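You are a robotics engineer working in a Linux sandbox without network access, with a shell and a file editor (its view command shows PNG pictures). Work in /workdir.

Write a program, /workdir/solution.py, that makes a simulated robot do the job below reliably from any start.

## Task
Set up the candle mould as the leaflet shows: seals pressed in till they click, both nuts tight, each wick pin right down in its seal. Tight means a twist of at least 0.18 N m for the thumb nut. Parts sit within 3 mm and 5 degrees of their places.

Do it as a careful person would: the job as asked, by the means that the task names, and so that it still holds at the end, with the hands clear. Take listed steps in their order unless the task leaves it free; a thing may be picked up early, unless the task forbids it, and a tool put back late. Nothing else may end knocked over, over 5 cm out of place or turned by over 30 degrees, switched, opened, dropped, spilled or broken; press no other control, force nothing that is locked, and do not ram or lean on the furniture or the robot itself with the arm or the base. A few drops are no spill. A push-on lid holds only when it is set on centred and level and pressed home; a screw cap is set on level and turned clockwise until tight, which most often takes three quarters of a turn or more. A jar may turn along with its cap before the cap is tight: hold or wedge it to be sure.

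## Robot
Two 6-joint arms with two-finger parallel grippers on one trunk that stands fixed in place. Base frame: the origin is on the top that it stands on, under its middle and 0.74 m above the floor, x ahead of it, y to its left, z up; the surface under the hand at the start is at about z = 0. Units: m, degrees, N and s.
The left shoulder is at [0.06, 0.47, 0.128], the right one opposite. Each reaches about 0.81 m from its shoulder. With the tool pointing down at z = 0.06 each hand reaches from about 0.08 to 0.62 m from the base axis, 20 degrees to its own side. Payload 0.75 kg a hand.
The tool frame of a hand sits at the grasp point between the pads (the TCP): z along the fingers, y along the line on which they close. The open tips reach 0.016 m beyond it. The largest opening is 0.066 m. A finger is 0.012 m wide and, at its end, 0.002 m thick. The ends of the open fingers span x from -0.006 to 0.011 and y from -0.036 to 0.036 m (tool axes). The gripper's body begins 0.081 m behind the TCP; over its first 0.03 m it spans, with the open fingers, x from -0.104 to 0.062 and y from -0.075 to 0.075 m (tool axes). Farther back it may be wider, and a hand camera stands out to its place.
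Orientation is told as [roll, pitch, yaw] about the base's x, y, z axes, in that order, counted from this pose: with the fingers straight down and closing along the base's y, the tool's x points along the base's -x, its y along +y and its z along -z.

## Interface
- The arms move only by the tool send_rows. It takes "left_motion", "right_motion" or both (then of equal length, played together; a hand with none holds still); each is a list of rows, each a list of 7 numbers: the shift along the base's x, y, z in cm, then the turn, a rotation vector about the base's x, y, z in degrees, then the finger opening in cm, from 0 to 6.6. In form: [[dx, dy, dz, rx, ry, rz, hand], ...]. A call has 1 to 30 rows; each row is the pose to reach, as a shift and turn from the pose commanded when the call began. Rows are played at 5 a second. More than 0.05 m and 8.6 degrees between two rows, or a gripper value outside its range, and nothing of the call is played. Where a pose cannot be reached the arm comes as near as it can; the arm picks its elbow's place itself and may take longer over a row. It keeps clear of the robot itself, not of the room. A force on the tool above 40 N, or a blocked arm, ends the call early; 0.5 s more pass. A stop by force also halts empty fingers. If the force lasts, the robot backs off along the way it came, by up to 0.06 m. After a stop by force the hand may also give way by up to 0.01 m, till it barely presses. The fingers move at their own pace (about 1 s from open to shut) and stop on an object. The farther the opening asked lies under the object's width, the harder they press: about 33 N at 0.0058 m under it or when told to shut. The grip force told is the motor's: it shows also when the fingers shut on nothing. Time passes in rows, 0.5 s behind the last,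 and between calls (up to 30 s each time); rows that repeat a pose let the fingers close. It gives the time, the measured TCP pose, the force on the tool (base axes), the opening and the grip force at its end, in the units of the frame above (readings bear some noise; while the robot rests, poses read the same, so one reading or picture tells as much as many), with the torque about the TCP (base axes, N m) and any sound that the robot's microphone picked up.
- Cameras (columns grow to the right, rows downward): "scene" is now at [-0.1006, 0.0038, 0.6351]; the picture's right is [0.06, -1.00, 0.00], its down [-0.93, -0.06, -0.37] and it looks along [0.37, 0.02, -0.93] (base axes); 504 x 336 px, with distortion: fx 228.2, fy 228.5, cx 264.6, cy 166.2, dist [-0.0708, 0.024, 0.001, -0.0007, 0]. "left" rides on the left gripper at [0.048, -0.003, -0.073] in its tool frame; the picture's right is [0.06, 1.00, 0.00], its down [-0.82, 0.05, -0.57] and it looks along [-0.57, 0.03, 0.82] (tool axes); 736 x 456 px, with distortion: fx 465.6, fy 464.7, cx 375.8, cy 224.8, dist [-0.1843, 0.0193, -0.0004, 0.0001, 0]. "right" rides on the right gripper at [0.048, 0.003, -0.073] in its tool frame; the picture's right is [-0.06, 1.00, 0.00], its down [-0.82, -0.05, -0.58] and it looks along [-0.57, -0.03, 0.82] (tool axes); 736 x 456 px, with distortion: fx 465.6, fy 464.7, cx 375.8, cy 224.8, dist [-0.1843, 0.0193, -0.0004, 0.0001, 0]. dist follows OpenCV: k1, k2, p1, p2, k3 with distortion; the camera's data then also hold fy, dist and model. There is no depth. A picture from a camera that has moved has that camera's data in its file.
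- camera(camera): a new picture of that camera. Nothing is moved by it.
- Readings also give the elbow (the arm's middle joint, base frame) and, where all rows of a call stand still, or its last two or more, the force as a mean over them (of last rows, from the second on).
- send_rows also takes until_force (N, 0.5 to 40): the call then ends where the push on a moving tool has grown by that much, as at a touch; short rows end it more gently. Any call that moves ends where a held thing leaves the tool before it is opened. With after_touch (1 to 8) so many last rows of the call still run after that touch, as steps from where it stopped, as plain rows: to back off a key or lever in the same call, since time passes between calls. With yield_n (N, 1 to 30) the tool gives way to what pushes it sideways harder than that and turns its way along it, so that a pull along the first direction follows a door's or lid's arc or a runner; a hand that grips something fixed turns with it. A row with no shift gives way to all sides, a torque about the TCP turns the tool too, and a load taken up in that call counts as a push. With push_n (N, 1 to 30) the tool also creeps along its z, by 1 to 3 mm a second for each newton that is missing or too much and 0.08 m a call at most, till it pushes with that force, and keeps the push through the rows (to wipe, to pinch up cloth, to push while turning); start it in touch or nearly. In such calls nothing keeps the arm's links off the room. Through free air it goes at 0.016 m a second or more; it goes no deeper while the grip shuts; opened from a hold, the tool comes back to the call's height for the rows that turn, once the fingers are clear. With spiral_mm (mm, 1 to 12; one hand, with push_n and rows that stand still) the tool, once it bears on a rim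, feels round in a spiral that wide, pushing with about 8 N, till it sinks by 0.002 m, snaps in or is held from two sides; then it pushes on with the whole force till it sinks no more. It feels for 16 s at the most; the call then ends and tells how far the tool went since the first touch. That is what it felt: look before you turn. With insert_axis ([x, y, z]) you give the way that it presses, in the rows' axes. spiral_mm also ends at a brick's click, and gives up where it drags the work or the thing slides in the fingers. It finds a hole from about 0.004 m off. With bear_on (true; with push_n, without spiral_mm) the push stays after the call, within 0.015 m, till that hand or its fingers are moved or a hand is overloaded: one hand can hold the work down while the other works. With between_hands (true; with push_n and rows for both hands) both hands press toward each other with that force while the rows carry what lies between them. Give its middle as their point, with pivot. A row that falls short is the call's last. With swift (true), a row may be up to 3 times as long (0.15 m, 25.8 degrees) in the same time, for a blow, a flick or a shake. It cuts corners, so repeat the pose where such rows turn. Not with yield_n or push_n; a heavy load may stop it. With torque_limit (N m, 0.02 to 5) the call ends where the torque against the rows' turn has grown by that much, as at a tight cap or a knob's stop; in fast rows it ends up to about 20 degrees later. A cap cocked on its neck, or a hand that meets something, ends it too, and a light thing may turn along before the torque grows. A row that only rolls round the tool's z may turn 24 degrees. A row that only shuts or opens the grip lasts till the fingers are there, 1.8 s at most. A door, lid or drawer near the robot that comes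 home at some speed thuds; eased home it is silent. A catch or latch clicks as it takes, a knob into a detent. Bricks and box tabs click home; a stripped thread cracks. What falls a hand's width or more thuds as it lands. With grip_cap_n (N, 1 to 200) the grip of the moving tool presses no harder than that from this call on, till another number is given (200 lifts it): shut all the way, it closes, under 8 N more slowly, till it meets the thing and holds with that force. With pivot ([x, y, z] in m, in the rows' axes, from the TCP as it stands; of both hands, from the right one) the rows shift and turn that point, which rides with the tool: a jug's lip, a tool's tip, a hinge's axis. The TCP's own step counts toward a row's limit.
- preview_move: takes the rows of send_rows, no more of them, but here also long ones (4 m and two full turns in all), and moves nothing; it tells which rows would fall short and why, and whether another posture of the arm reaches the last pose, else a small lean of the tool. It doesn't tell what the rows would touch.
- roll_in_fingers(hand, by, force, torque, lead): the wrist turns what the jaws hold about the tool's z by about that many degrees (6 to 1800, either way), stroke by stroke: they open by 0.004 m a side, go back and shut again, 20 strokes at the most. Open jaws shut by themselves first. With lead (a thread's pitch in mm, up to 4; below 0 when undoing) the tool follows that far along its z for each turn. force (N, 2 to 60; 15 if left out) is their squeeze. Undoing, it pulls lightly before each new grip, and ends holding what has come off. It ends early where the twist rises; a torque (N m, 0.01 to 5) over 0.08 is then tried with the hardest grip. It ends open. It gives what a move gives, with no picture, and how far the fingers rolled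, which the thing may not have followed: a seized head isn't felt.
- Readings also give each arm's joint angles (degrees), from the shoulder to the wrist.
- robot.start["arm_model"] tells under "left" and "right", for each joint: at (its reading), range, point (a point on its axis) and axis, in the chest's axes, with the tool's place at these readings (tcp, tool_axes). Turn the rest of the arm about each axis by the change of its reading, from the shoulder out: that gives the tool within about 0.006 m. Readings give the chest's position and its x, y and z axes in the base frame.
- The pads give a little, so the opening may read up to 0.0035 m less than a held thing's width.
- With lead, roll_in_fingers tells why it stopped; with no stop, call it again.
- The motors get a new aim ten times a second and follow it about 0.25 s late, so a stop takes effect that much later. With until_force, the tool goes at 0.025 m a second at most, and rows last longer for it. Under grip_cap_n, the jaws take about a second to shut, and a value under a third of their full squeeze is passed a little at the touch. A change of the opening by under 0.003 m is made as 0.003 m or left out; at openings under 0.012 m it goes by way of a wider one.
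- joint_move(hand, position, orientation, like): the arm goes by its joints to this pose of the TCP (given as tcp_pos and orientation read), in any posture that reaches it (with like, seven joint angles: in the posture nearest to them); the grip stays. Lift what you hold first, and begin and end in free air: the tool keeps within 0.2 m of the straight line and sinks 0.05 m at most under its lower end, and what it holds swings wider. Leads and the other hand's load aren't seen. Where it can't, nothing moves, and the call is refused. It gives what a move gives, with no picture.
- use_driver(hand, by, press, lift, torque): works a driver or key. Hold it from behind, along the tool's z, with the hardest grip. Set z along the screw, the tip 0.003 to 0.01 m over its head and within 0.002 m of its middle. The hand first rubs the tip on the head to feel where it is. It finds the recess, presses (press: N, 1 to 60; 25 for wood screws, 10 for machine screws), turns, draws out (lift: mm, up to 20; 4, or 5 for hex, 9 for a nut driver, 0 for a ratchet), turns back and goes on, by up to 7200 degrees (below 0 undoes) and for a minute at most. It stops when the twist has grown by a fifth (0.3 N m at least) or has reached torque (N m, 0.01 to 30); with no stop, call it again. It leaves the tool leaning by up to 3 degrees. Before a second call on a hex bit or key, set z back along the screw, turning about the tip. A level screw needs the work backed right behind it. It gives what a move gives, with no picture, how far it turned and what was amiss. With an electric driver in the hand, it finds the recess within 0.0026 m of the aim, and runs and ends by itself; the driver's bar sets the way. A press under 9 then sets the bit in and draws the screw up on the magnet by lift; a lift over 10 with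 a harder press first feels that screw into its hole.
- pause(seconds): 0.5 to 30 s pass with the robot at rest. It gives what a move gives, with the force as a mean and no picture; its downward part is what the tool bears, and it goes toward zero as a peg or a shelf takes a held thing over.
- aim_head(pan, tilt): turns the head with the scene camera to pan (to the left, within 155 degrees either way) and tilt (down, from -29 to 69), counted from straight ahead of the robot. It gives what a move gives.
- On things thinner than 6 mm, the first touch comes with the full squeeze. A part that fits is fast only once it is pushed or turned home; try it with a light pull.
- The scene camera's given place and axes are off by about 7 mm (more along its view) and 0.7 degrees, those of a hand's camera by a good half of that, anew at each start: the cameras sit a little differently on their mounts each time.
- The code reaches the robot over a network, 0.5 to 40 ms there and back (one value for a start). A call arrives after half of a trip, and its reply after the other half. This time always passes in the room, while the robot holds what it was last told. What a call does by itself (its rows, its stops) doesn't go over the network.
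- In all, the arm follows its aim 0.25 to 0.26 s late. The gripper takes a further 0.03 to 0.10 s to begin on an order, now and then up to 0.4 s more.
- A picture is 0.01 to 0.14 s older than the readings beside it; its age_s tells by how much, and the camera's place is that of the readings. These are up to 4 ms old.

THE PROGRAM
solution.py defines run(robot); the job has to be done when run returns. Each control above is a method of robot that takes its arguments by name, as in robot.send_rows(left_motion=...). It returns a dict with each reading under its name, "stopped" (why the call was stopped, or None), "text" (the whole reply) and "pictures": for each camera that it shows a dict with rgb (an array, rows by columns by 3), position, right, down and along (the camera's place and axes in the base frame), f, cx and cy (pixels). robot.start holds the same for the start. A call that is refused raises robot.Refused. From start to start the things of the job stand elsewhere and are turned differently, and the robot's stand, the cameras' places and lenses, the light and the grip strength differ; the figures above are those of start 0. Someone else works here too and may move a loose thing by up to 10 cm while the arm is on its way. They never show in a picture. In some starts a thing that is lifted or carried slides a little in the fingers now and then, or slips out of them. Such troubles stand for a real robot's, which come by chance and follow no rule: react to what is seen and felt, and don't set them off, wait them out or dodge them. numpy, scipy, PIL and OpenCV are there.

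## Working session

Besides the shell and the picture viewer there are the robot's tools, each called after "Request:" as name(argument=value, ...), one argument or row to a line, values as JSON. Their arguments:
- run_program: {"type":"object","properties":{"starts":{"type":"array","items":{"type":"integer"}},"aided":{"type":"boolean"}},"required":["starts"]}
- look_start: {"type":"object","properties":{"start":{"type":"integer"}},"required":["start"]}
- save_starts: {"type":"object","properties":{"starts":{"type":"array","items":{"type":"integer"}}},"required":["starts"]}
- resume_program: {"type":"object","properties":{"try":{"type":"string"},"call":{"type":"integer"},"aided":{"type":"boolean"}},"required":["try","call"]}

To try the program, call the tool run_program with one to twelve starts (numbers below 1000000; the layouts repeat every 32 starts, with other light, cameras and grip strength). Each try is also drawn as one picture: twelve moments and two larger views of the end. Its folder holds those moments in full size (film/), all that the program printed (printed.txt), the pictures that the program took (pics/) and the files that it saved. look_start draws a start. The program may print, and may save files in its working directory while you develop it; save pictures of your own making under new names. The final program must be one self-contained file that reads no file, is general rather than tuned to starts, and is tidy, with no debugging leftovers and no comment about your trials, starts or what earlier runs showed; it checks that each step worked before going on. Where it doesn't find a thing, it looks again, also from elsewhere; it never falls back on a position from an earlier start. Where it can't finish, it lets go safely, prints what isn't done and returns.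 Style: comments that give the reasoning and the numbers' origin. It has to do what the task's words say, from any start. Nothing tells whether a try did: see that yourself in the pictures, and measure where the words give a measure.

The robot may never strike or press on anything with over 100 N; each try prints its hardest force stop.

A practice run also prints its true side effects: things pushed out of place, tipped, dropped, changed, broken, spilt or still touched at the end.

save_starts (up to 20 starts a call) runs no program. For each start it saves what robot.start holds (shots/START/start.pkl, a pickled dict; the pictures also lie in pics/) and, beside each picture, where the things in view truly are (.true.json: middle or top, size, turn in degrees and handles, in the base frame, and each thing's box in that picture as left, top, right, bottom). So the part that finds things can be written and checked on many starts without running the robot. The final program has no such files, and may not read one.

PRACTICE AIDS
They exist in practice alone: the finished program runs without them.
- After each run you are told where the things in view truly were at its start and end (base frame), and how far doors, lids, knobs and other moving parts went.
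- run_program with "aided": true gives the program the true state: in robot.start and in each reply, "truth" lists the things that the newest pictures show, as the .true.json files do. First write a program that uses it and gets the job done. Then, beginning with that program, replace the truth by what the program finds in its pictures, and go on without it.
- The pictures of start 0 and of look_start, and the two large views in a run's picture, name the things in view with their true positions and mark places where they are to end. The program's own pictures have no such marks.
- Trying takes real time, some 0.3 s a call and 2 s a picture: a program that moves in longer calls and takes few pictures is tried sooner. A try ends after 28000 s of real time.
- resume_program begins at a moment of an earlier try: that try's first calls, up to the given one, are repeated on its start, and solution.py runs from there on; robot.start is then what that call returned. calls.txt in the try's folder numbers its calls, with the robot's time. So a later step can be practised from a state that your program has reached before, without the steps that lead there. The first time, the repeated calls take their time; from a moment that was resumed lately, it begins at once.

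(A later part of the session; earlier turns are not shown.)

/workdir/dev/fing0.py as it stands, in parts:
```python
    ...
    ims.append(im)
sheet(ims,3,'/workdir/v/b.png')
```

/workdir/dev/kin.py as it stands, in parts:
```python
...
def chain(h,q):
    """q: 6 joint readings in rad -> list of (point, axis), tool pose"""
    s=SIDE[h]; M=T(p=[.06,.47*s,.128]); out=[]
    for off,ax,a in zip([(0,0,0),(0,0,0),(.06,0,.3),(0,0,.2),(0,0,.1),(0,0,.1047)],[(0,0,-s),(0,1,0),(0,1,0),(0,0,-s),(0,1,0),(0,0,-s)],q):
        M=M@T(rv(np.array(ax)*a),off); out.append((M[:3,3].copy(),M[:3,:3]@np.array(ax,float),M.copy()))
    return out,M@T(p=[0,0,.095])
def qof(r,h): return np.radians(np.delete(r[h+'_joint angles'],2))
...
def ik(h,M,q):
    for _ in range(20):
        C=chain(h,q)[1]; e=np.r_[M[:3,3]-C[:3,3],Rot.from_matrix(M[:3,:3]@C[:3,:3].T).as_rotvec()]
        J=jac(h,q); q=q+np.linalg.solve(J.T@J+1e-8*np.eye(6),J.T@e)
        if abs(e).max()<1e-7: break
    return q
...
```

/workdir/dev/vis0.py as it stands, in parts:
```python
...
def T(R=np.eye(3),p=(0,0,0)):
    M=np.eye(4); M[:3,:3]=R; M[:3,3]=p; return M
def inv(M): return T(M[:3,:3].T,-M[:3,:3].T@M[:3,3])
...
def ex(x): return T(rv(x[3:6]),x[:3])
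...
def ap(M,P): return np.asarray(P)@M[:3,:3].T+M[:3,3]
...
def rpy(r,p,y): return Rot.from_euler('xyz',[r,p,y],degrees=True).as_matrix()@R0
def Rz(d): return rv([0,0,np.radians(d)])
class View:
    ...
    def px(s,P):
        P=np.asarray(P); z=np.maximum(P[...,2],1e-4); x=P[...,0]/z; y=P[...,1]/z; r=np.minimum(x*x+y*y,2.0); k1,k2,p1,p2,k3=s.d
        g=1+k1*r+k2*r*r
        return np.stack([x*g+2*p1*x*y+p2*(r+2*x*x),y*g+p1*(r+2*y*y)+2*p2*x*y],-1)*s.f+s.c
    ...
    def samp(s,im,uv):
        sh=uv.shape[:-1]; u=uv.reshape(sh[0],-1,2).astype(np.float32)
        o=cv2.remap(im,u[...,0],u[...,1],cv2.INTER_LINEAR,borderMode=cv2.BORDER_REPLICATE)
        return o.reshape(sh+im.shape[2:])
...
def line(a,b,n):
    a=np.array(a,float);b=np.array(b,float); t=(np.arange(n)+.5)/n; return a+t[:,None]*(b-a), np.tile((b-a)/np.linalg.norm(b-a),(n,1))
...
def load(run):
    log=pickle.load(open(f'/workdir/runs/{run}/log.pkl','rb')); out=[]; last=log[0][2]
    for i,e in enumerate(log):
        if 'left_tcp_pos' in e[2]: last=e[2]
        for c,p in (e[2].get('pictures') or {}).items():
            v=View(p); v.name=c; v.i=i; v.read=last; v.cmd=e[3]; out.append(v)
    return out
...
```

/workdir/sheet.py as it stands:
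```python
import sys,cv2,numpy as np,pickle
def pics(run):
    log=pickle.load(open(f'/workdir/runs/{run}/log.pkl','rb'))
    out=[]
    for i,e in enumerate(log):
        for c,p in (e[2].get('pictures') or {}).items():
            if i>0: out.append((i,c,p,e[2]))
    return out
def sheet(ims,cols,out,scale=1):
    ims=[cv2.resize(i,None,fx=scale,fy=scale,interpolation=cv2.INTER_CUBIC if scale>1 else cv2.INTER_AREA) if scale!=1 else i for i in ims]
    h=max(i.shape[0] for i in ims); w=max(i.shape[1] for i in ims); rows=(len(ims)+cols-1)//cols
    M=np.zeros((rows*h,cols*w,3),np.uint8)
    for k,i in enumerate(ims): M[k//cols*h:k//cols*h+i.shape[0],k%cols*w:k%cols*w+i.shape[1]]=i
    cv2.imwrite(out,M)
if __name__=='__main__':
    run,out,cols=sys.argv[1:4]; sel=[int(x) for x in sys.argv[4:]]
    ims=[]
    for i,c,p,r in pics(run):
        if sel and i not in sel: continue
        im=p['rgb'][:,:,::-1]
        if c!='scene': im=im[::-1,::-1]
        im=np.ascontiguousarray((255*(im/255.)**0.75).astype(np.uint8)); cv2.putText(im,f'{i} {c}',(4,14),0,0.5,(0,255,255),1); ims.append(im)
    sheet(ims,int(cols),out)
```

View /workdir/v/a.png

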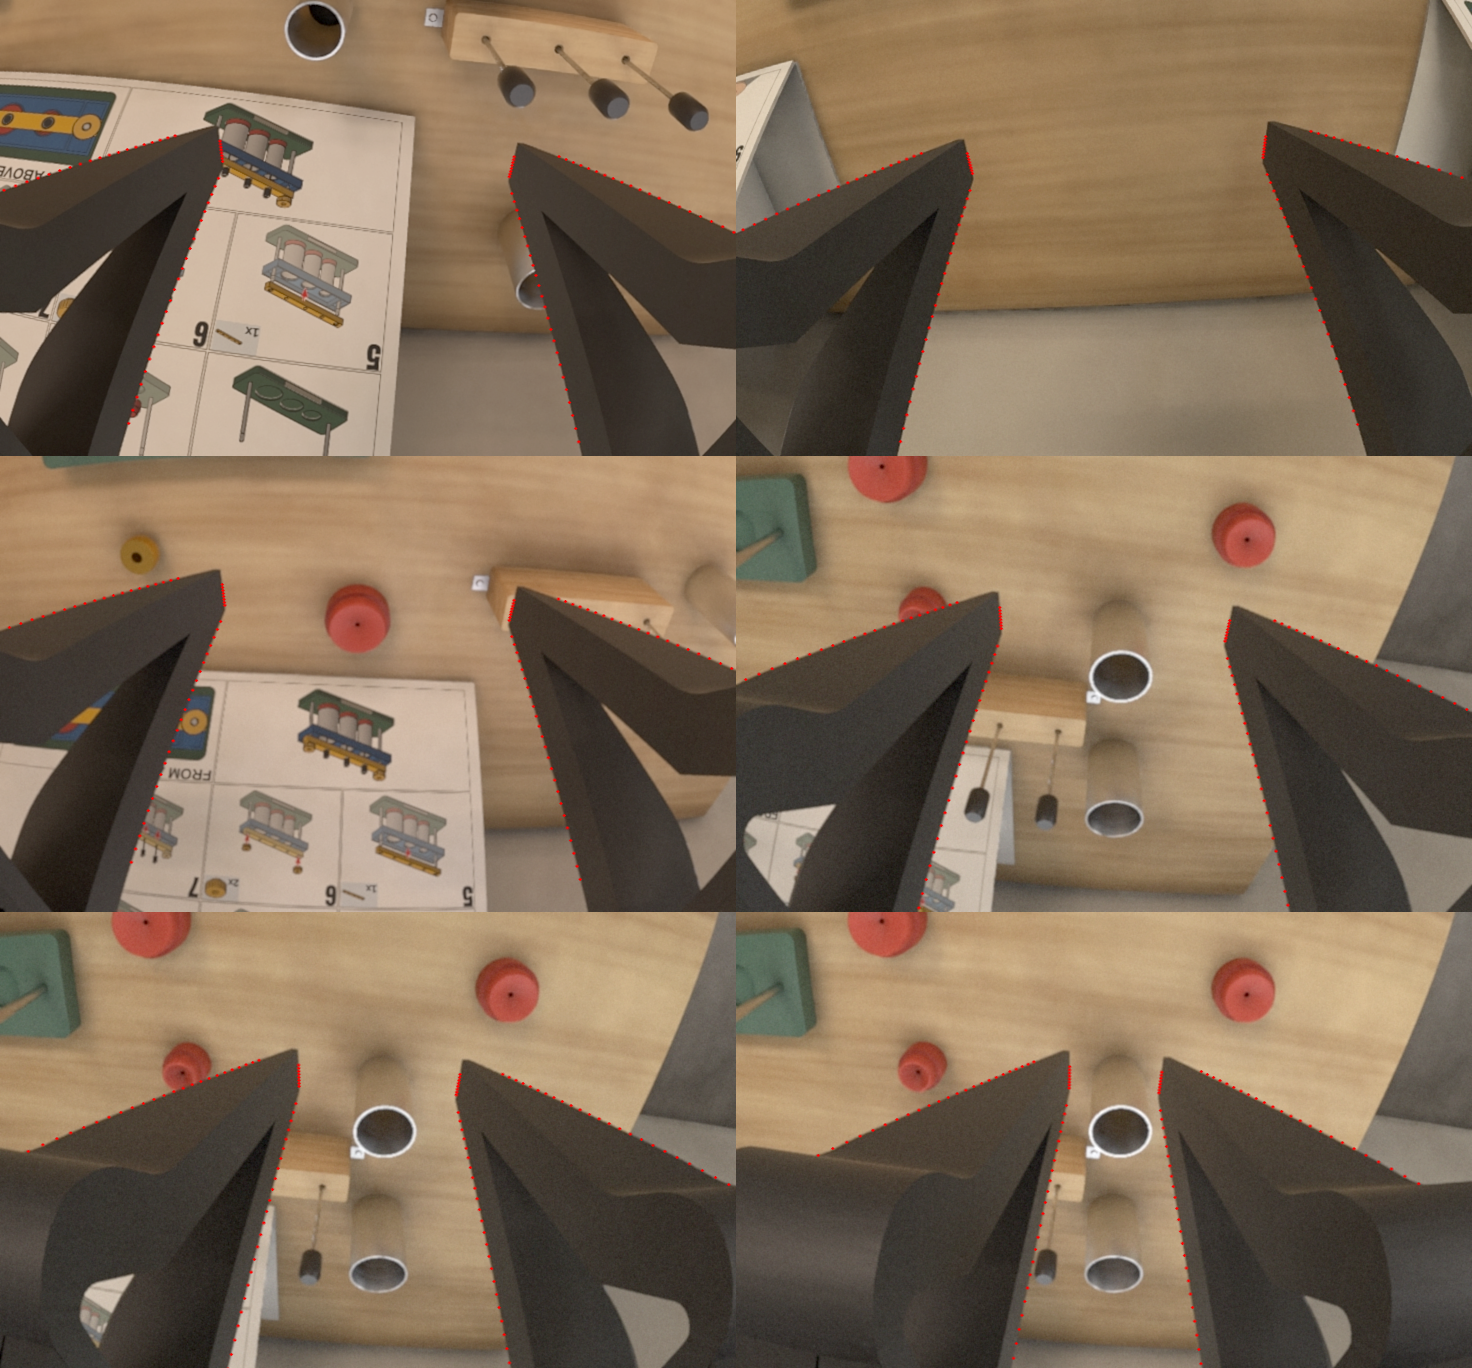

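```bash
cd /workdir/dev && cat > chk.py <<'E'
from kin import *
np.set_printoptions(linewidth=200,suppress=True,precision=2)
for s in range(0,32,2):
    d=pickle.load(open(f'/workdir/shots/{s}/start.pkl','rb')); o=[]
    for h in('left','right'):
        v=View(d['pictures'][h]); R=T(rpy(*d[h+'_orientation']),d[h+'_tcp_pos']); F=chain(h,np.radians(np.delete(d['arm_model'][h]['at'],2)))[1]
        o+=[(inv(R)@v.T)[:3,3]*1000,(F[:3,3]-R[:3,3])*1000,(inv(F)@v.T)[:3,3]*1000]
    print(s,*o,d['chest position'],d['chest axes'][0])
for v in load('007_start3')[::4]:
    if v.name=='scene': continue
    h=v.name;d=v.read; R=T(rpy(*d[h+'_orientation']),d[h+'_tcp_pos']); F=chain(h,qof(d,h))[1]; print(h,(inv(R)@v.T)[:3,3]*1000,(F[:3,3]-R[:3,3])*1000,d['chest position'],d['chest axes'][0])
log=pickle.load(open('/workdir/runs/006_start3/log.pkl','rb'))
for i in(30,32): print([ (k,v) for k,v in log[i][2].items() if k not in log[1][2]], log[i][2]['text'][:200], log[i][2]['text'][-500:])
E
python3 chk.py
```

```text
0 [ 46.83  -2.37 -73.33] [ 0.03 -0.14 -0.04] [ 46.94  -2.32 -73.31] [ 47.3    3.24 -72.15] [ 0.56  0.07 -0.11] [ 47.91   3.17 -72.22] [0.0002, -0.0, 0.1281] [1.0, 0.0, 0.0]
2 [ 48.16  -1.97 -73.12] [ 0.29 -0.47  0.03] [ 48.49  -1.58 -73.06] [ 47.41   2.84 -71.94] [0.06 0.18 0.01] [ 47.48   2.62 -71.92] [-0.0, 0.0, 0.128] [1.0, 0.0004, 0.0]
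4 [ 47.92  -3.97 -73.14] [ 0.07 -0.46 -0.05] [ 48.09  -3.54 -73.11] [ 47.47   2.96 -72.27] [ 0.06  0.53 -0.05] [ 47.64   2.55 -72.24] [0.0001, -0.0, 0.1281] [1.0, 0.0, 0.0]
6 [ 48.32  -3.27 -73.03] [ 0.29 -0.45 -0.19] [ 48.73  -2.91 -73.13] [ 47.75   2.75 -72.65] [-0.1   0.1  -0.11] [ 47.66   2.62 -72.76] [0.0001, -0.0002, 0.1278] [1.0, 0.0004, 0.0]
8 [ 46.83  -3.37 -73.14] [ 0.18 -0.61 -0.27] [ 47.03  -2.78 -73.39] [ 47.74   2.99 -72.14] [ 0.08  0.09 -0.12] [ 47.84   2.85 -72.25] [-0.0002, -0.0001, 0.1281] [1.0, 0.0004, 0.0]
10 [ 47.76  -4.58 -73.47] [ 0.2  -0.59  0.06] [ 47.99  -4.   -73.38] [ 47.11   2.63 -72.34] [ 0.25  0.35 -0.11] [ 47.4    2.37 -72.4 ] [-0.0002, -0.0001, 0.128] [1.0, 0.0, 0.0]
12 [ 48.63  -3.5  -73.42] [ 0.26 -0.36  0.13] [ 48.95  -3.21 -73.24] [ 45.     2.68 -68.28] [ 0.13  0.29 -0.45] [ 45.21   2.39 -68.68] [0.0, -0.0, 0.1279] [1.0, 0.0004, 0.0]
14 [ 47.23  -1.95 -73.22] [ 0.14 -0.31 -0.13] [ 47.47  -1.67 -73.28] [ 47.92   2.88 -72.53] [ 0.2   0.21 -0.15] [ 48.15   2.74 -72.65] [-0.0, -0.0, 0.128] [1.0, 0.0, 0.0]
16 [ 48.56  -2.43 -73.32] [ 0.45 -0.55 -0.08] [ 49.06  -1.89 -73.36] [ 47.69   2.93 -72.62] [ 0.17  0.22 -0.06] [ 47.96   2.68 -72.61] [-0.0001, -0.0, 0.1278] [1.0, 0.0004, 0.0]
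18 [ 47.72  -3.65 -73.34] [ 0.11 -0.19 -0.04] [ 47.92  -3.49 -73.31] [ 47.74   2.77 -72.84] [0.04 0.36 0.28] [ 47.9    2.48 -72.47] [0.0001, -0.0001, 0.1279] [1.0, 0.0, 0.0]
20 [ 46.85  -2.62 -73.46] [ 0.3  -0.42 -0.07] [ 47.18  -2.28 -73.5 ] [ 47.71   3.32 -72.32] [ 0.3   0.5  -0.08] [ 48.05   2.79 -72.37] [-0.0, 0.0, 0.1282] [1.0, 0.0004, 0.0]
22 [ 48.53  -2.18 -73.01] [ 0.06 -0.28 -0.25] [ 48.6   -1.96 -73.25] [ 47.95   3.15 -72.55] [ 0.05  0.4  -0.16] [ 48.03   2.8  -72.68] [0.0, 0.0001, 0.128] [1.0, 0.0, 0.0]
24 [ 47.43  -2.05 -73.22] [ 0.05 -0.38 -0.08] [ 47.56  -1.63 -73.24] [ 47.71   3.   -72.62] [ 0.2   0.26 -0.11] [ 47.94   2.77 -72.7 ] [0.0002, 0.0002, 0.1278] [1.0, 0.0, 0.0]
26 [ 46.8   -1.99 -73.25] [ 0.4  -0.4   0.01] [ 47.2   -1.59 -73.23] [ 47.69   2.91 -72.5 ] [0.18 0.41 0.04] [ 47.93   2.5  -72.43] [0.0, 0.0001, 0.1281] [1.0, 0.0, 0.0]
28 [ 48.33  -3.72 -73.32] [ 0.18 -0.47  0.1 ] [ 48.58  -3.26 -73.17] [ 47.89   2.61 -72.52] [-0.04  0.23 -0.25] [ 47.96   2.46 -72.69] [-0.0001, 0.0001, 0.1279] [1.0, 0.0, 0.0]
30 [ 46.84  -1.78 -73.52] [ 0.43 -0.6   0.08] [ 47.37  -1.26 -73.37] [ 47.82   3.26 -72.34] [ 0.08  0.21 -0.07] [ 47.99   3.1  -72.34] [0.0001, -0.0, 0.1279] [1.0, 0.0004, 0.0]
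left [ 48.28  -2.18 -73.38] [-0.35 -0.31  0.01] [0.0, 0.0001, 0.1278] [1.0, 0.0, 0.0]
left [ 48.27  -2.23 -72.68] [ 0.3  -0.22 -0.57] [0.0, 0.0001, 0.1278] [1.0, 0.0, 0.0]
left [ 47.81  -1.84 -73.28] [ 0.26 -0.14  0.15] [0.0, 0.0001, 0.1278] [1.0, 0.0, 0.0]
left [ 48.01  -1.94 -73.28] [ 0.01 -0.11 -0.62] [0.0, 0.0001, 0.1278] [1.0, 0.0, 0.0]
left [ 47.75  -1.84 -73.23] [-0.   -0.08  0.03] [0.0, 0.0001, 0.1278] [1.0, 0.0, 0.0]
left [ 48.08  -1.91 -73.2 ] [ 0.19 -0.32 -0.03] [0.0, 0.0001, 0.1278] [1.0, 0.0, 0.0]
right [ 47.79   3.24 -72.14] [0.26 0.27 0.26] [0.0, 0.0001, 0.1278] [1.0, 0.0, 0.0]
right [ 47.38   2.91 -72.48] [ 0.02  0.53 -0.29] [0.0, 0.0001, 0.1278] [1.0, 0.0, 0.0]
right [ 47.56   3.16 -72.49] [ 0.03  0.44 -0.12] [0.0, 0.0001, 0.1278] [1.0, 0.0, 0.0]
right [ 47.73   3.26 -72.14] [ 0.26  0.44 -0.1 ] [0.0, 0.0001, 0.1278] [1.0, 0.0, 0.0]
right [ 47.68   2.83 -72.29] [ 0.32  0.39 -0.17] [0.0, 0.0001, 0.1278] [1.0, 0.0, 0.0]
right [ 48.21   3.21 -72.49] [-0.3  0.3  0.1] [0.0, 0.0001, 0.1278] [1.0, 0.0, 0.0]
right [ 48.09   2.91 -72.68] [0.06 0.27 0.26] [0.0, 0.0001, 0.1278] [1.0, 0.0, 0.0]
left [ 47.33  -2.28 -73.3 ] [ 0.2  -0.43  0.16] [0.0, 0.0001, 0.1278] [1.0, 0.0, 0.0]
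[('right hand out of reach, approached as far as the arm can', "row 6 (row 6: the arm would meet the robot's body; short by 0.014 m and 2.0 degrees)"), ("right joints allow a turn about the tool's z of", [120.0, -220.0])] time: 30.9
left_tcp_pos: [0.2989, 0.2982, 0.2448]
left_orientation: [0.6, 2.4, 0.0]
left_force: [4.5, -3.6, 1.9]
left_torque: [-0.07, -0.21, 0.02]
left_opening: 0.066
left_grip_force: 0.1
left_joint a 4, -0.03, 0.11]
right_opening: 0.066
right_grip_force: 0.0
right_joint angles: [76.7, -12.0, 0.0, 118.3, 13.6, 86.0, 47.6]
right_elbow: [0.0591, -0.4739, 0.434]
right hand out of reach, approached as far as the arm can: row 6 (row 6: the arm would meet the robot's body; short by 0.014 m and 2.0 degrees)
right joints allow a turn about the tool's z of: [120.0, -220.0]
chest position: [0.0, 0.0001, 0.1278]
chest axes: [[1.0, 0.0, 0.0], [0.0, 1.0, 0.0], [0.0, 0.0, 1.0]]
head pan, tilt: [-0.7, 62.2]
[('right hand out of reach, approached as far as the arm can', "row 1 (row 1: the arm would meet the robot's body; short by 0.017 m and 7.0 degrees)"), ("right joints allow a turn about the tool's z of", [120.0, -220.0])] time: 31.6
left_tcp_pos: [0.2988, 0.2983, 0.2448]
left_orientation: [0.6, 2.4, 0.0]
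left_force: [4.3, -3.9, 0.1]
left_torque: [-0.02, -0.18, 0.01]
left_opening: 0.066
left_grip_force: 0.0
left_joint a 4, -0.02, 0.14]
right_opening: 0.066
right_grip_force: 0.1
right_joint angles: [76.7, -11.9, 0.0, 118.3, 13.6, 86.0, 47.6]
right_elbow: [0.0591, -0.4739, 0.434]
right hand out of reach, approached as far as the arm can: row 1 (row 1: the arm would meet the robot's body; short by 0.017 m and 7.0 degrees)
right joints allow a turn about the tool's z of: [120.0, -220.0]
chest position: [0.0, 0.0001, 0.1278]
chest axes: [[1.0, 0.0, 0.0], [0.0, 1.0, 0.0], [0.0, 0.0, 1.0]]
head pan, tilt: [-0.7, 62.2]
```

```bash
cd /workdir/dev && sed -i 's/(.06,0,.3)/(.05955,0,.3)/' kin.py && cat > geo1.py <<'E'
import sys; sys.path.insert(0,'/workdir')
from kin import *
from sheet import sheet
dq={'left':np.radians([.13,.02,.04,0,-.31,4.76]),'right':np.radians([.98,.27,-.04,-2.21,-.57,1.81])}
MN={'left':ex([0.0478,-0.0022,-0.0733,-0.4902,-0.4614,1.4596])@ex(np.r_[-.00144,-.0008,-.00058,np.radians([.44,.12,.09])]),'right':ex([0.0476,0.0029,-0.0724,-0.4691,-0.4979,1.5744])@ex(np.r_[.0049,.002,-.0022,np.radians([-.17,-.16,-.14])])}
def cam(v): h=v.name; return chain(h,ik(h,T(rpy(*v.read[h+'_orientation']),v.read[h+'_tcp_pos']),qof(v.read,h))+dq[h])[1]@MN[h]
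def rect(v,O,A,B,ra,rb,res,grid):
    a,b=np.meshgrid(np.arange(*ra,res),np.arange(*rb,res)[::-1]); P=np.array(O)+a[...,None]*np.array(A)+b[...,None]*np.array(B)
    im=(255*(v.samp(v.rgb,v.px(ap(inv(cam(v)),P)))[:,:,::-1]/255.)**.6).astype(np.uint8); H,W=a.shape
    for x in np.arange(ra[0],ra[1],grid): c=int((x-ra[0])/res); cv2.line(im,(c,H-8),(c,H),(255,0,0),1); cv2.putText(im,str(round(x*1000)),(c-8,H-10),0,.33,(0,0,0)); im[::8,c]=(255,255,255)
    for y in np.arange(rb[0],rb[1],grid): c=H-1-int((y-rb[0])/res); cv2.putText(im,str(round(y*1000)),(0,c),0,.33,(0,0,0)); im[c,::8]=(255,255,255)
    return im
def side(v,c,ra,rb,res,grid):
    e=cam(v)[:3,3]-[*c,0]; A=np.array([-e[1],e[0],0])/np.hypot(*e[:2]); print('elev',np.degrees(np.arctan2(e[2],np.hypot(*e[:2]))))
    return rect(v,[*c,0],A,[0,0,1],ra,rb,res,grid)
def top(v,c,z,yaw,ra,rb,res,grid): R=Rz(yaw); return rect(v,[*c,z],R[:,0],R[:,1],ra,rb,res,grid)
if __name__=='__main__':
    V={v.i:v for v in load('006_start3')}; W={v.i:v for v in load('007_start3')}
    r1=[top(V[31],[.093,-.201],.022,-63,(-.12,.12),(-.04,.04),.000135,.01),top(V[21],[.332,-.279],.016,-75,(-.12,.12),(-.02,.02),.000135,.01),top(V[28],[.332,-.279],.016,-75,(-.12,.12),(-.02,.02),.000135,.01),top(V[31],[.093,-.201],.004,-63,(-.12,.12),(-.04,.04),.000135,.01)]
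    cv2.imwrite('/workdir/v/a.png',np.vstack(r1))
    sheet([side(V[6],[.278,.397],(-.03,.03),(-.015,.045),.0001,.005),side(V[25],[.432,-.175],(-.03,.03),(-.015,.045),.0001,.005),top(V[9],[.362,.322],.075,0,(-.03,.03),(-.03,.03),.0001,.005),side(V[11],[.436,.24],(-.03,.03),(.09,.15),.0001,.005),side(V[16],[.305,.068],(-.03,.03),(.11,.17),.0001,.005),top(V[11],[.436,.24],.04,-90,(-.09,.09),(-.09,.09),.0003,.015)],3,'/workdir/v/b.png')
E
python3 geo1.py
```

```text
elev 36.09118801307283
elev 34.95003254066841
elev 64.5960152476175
elev 72.33722574772058
```

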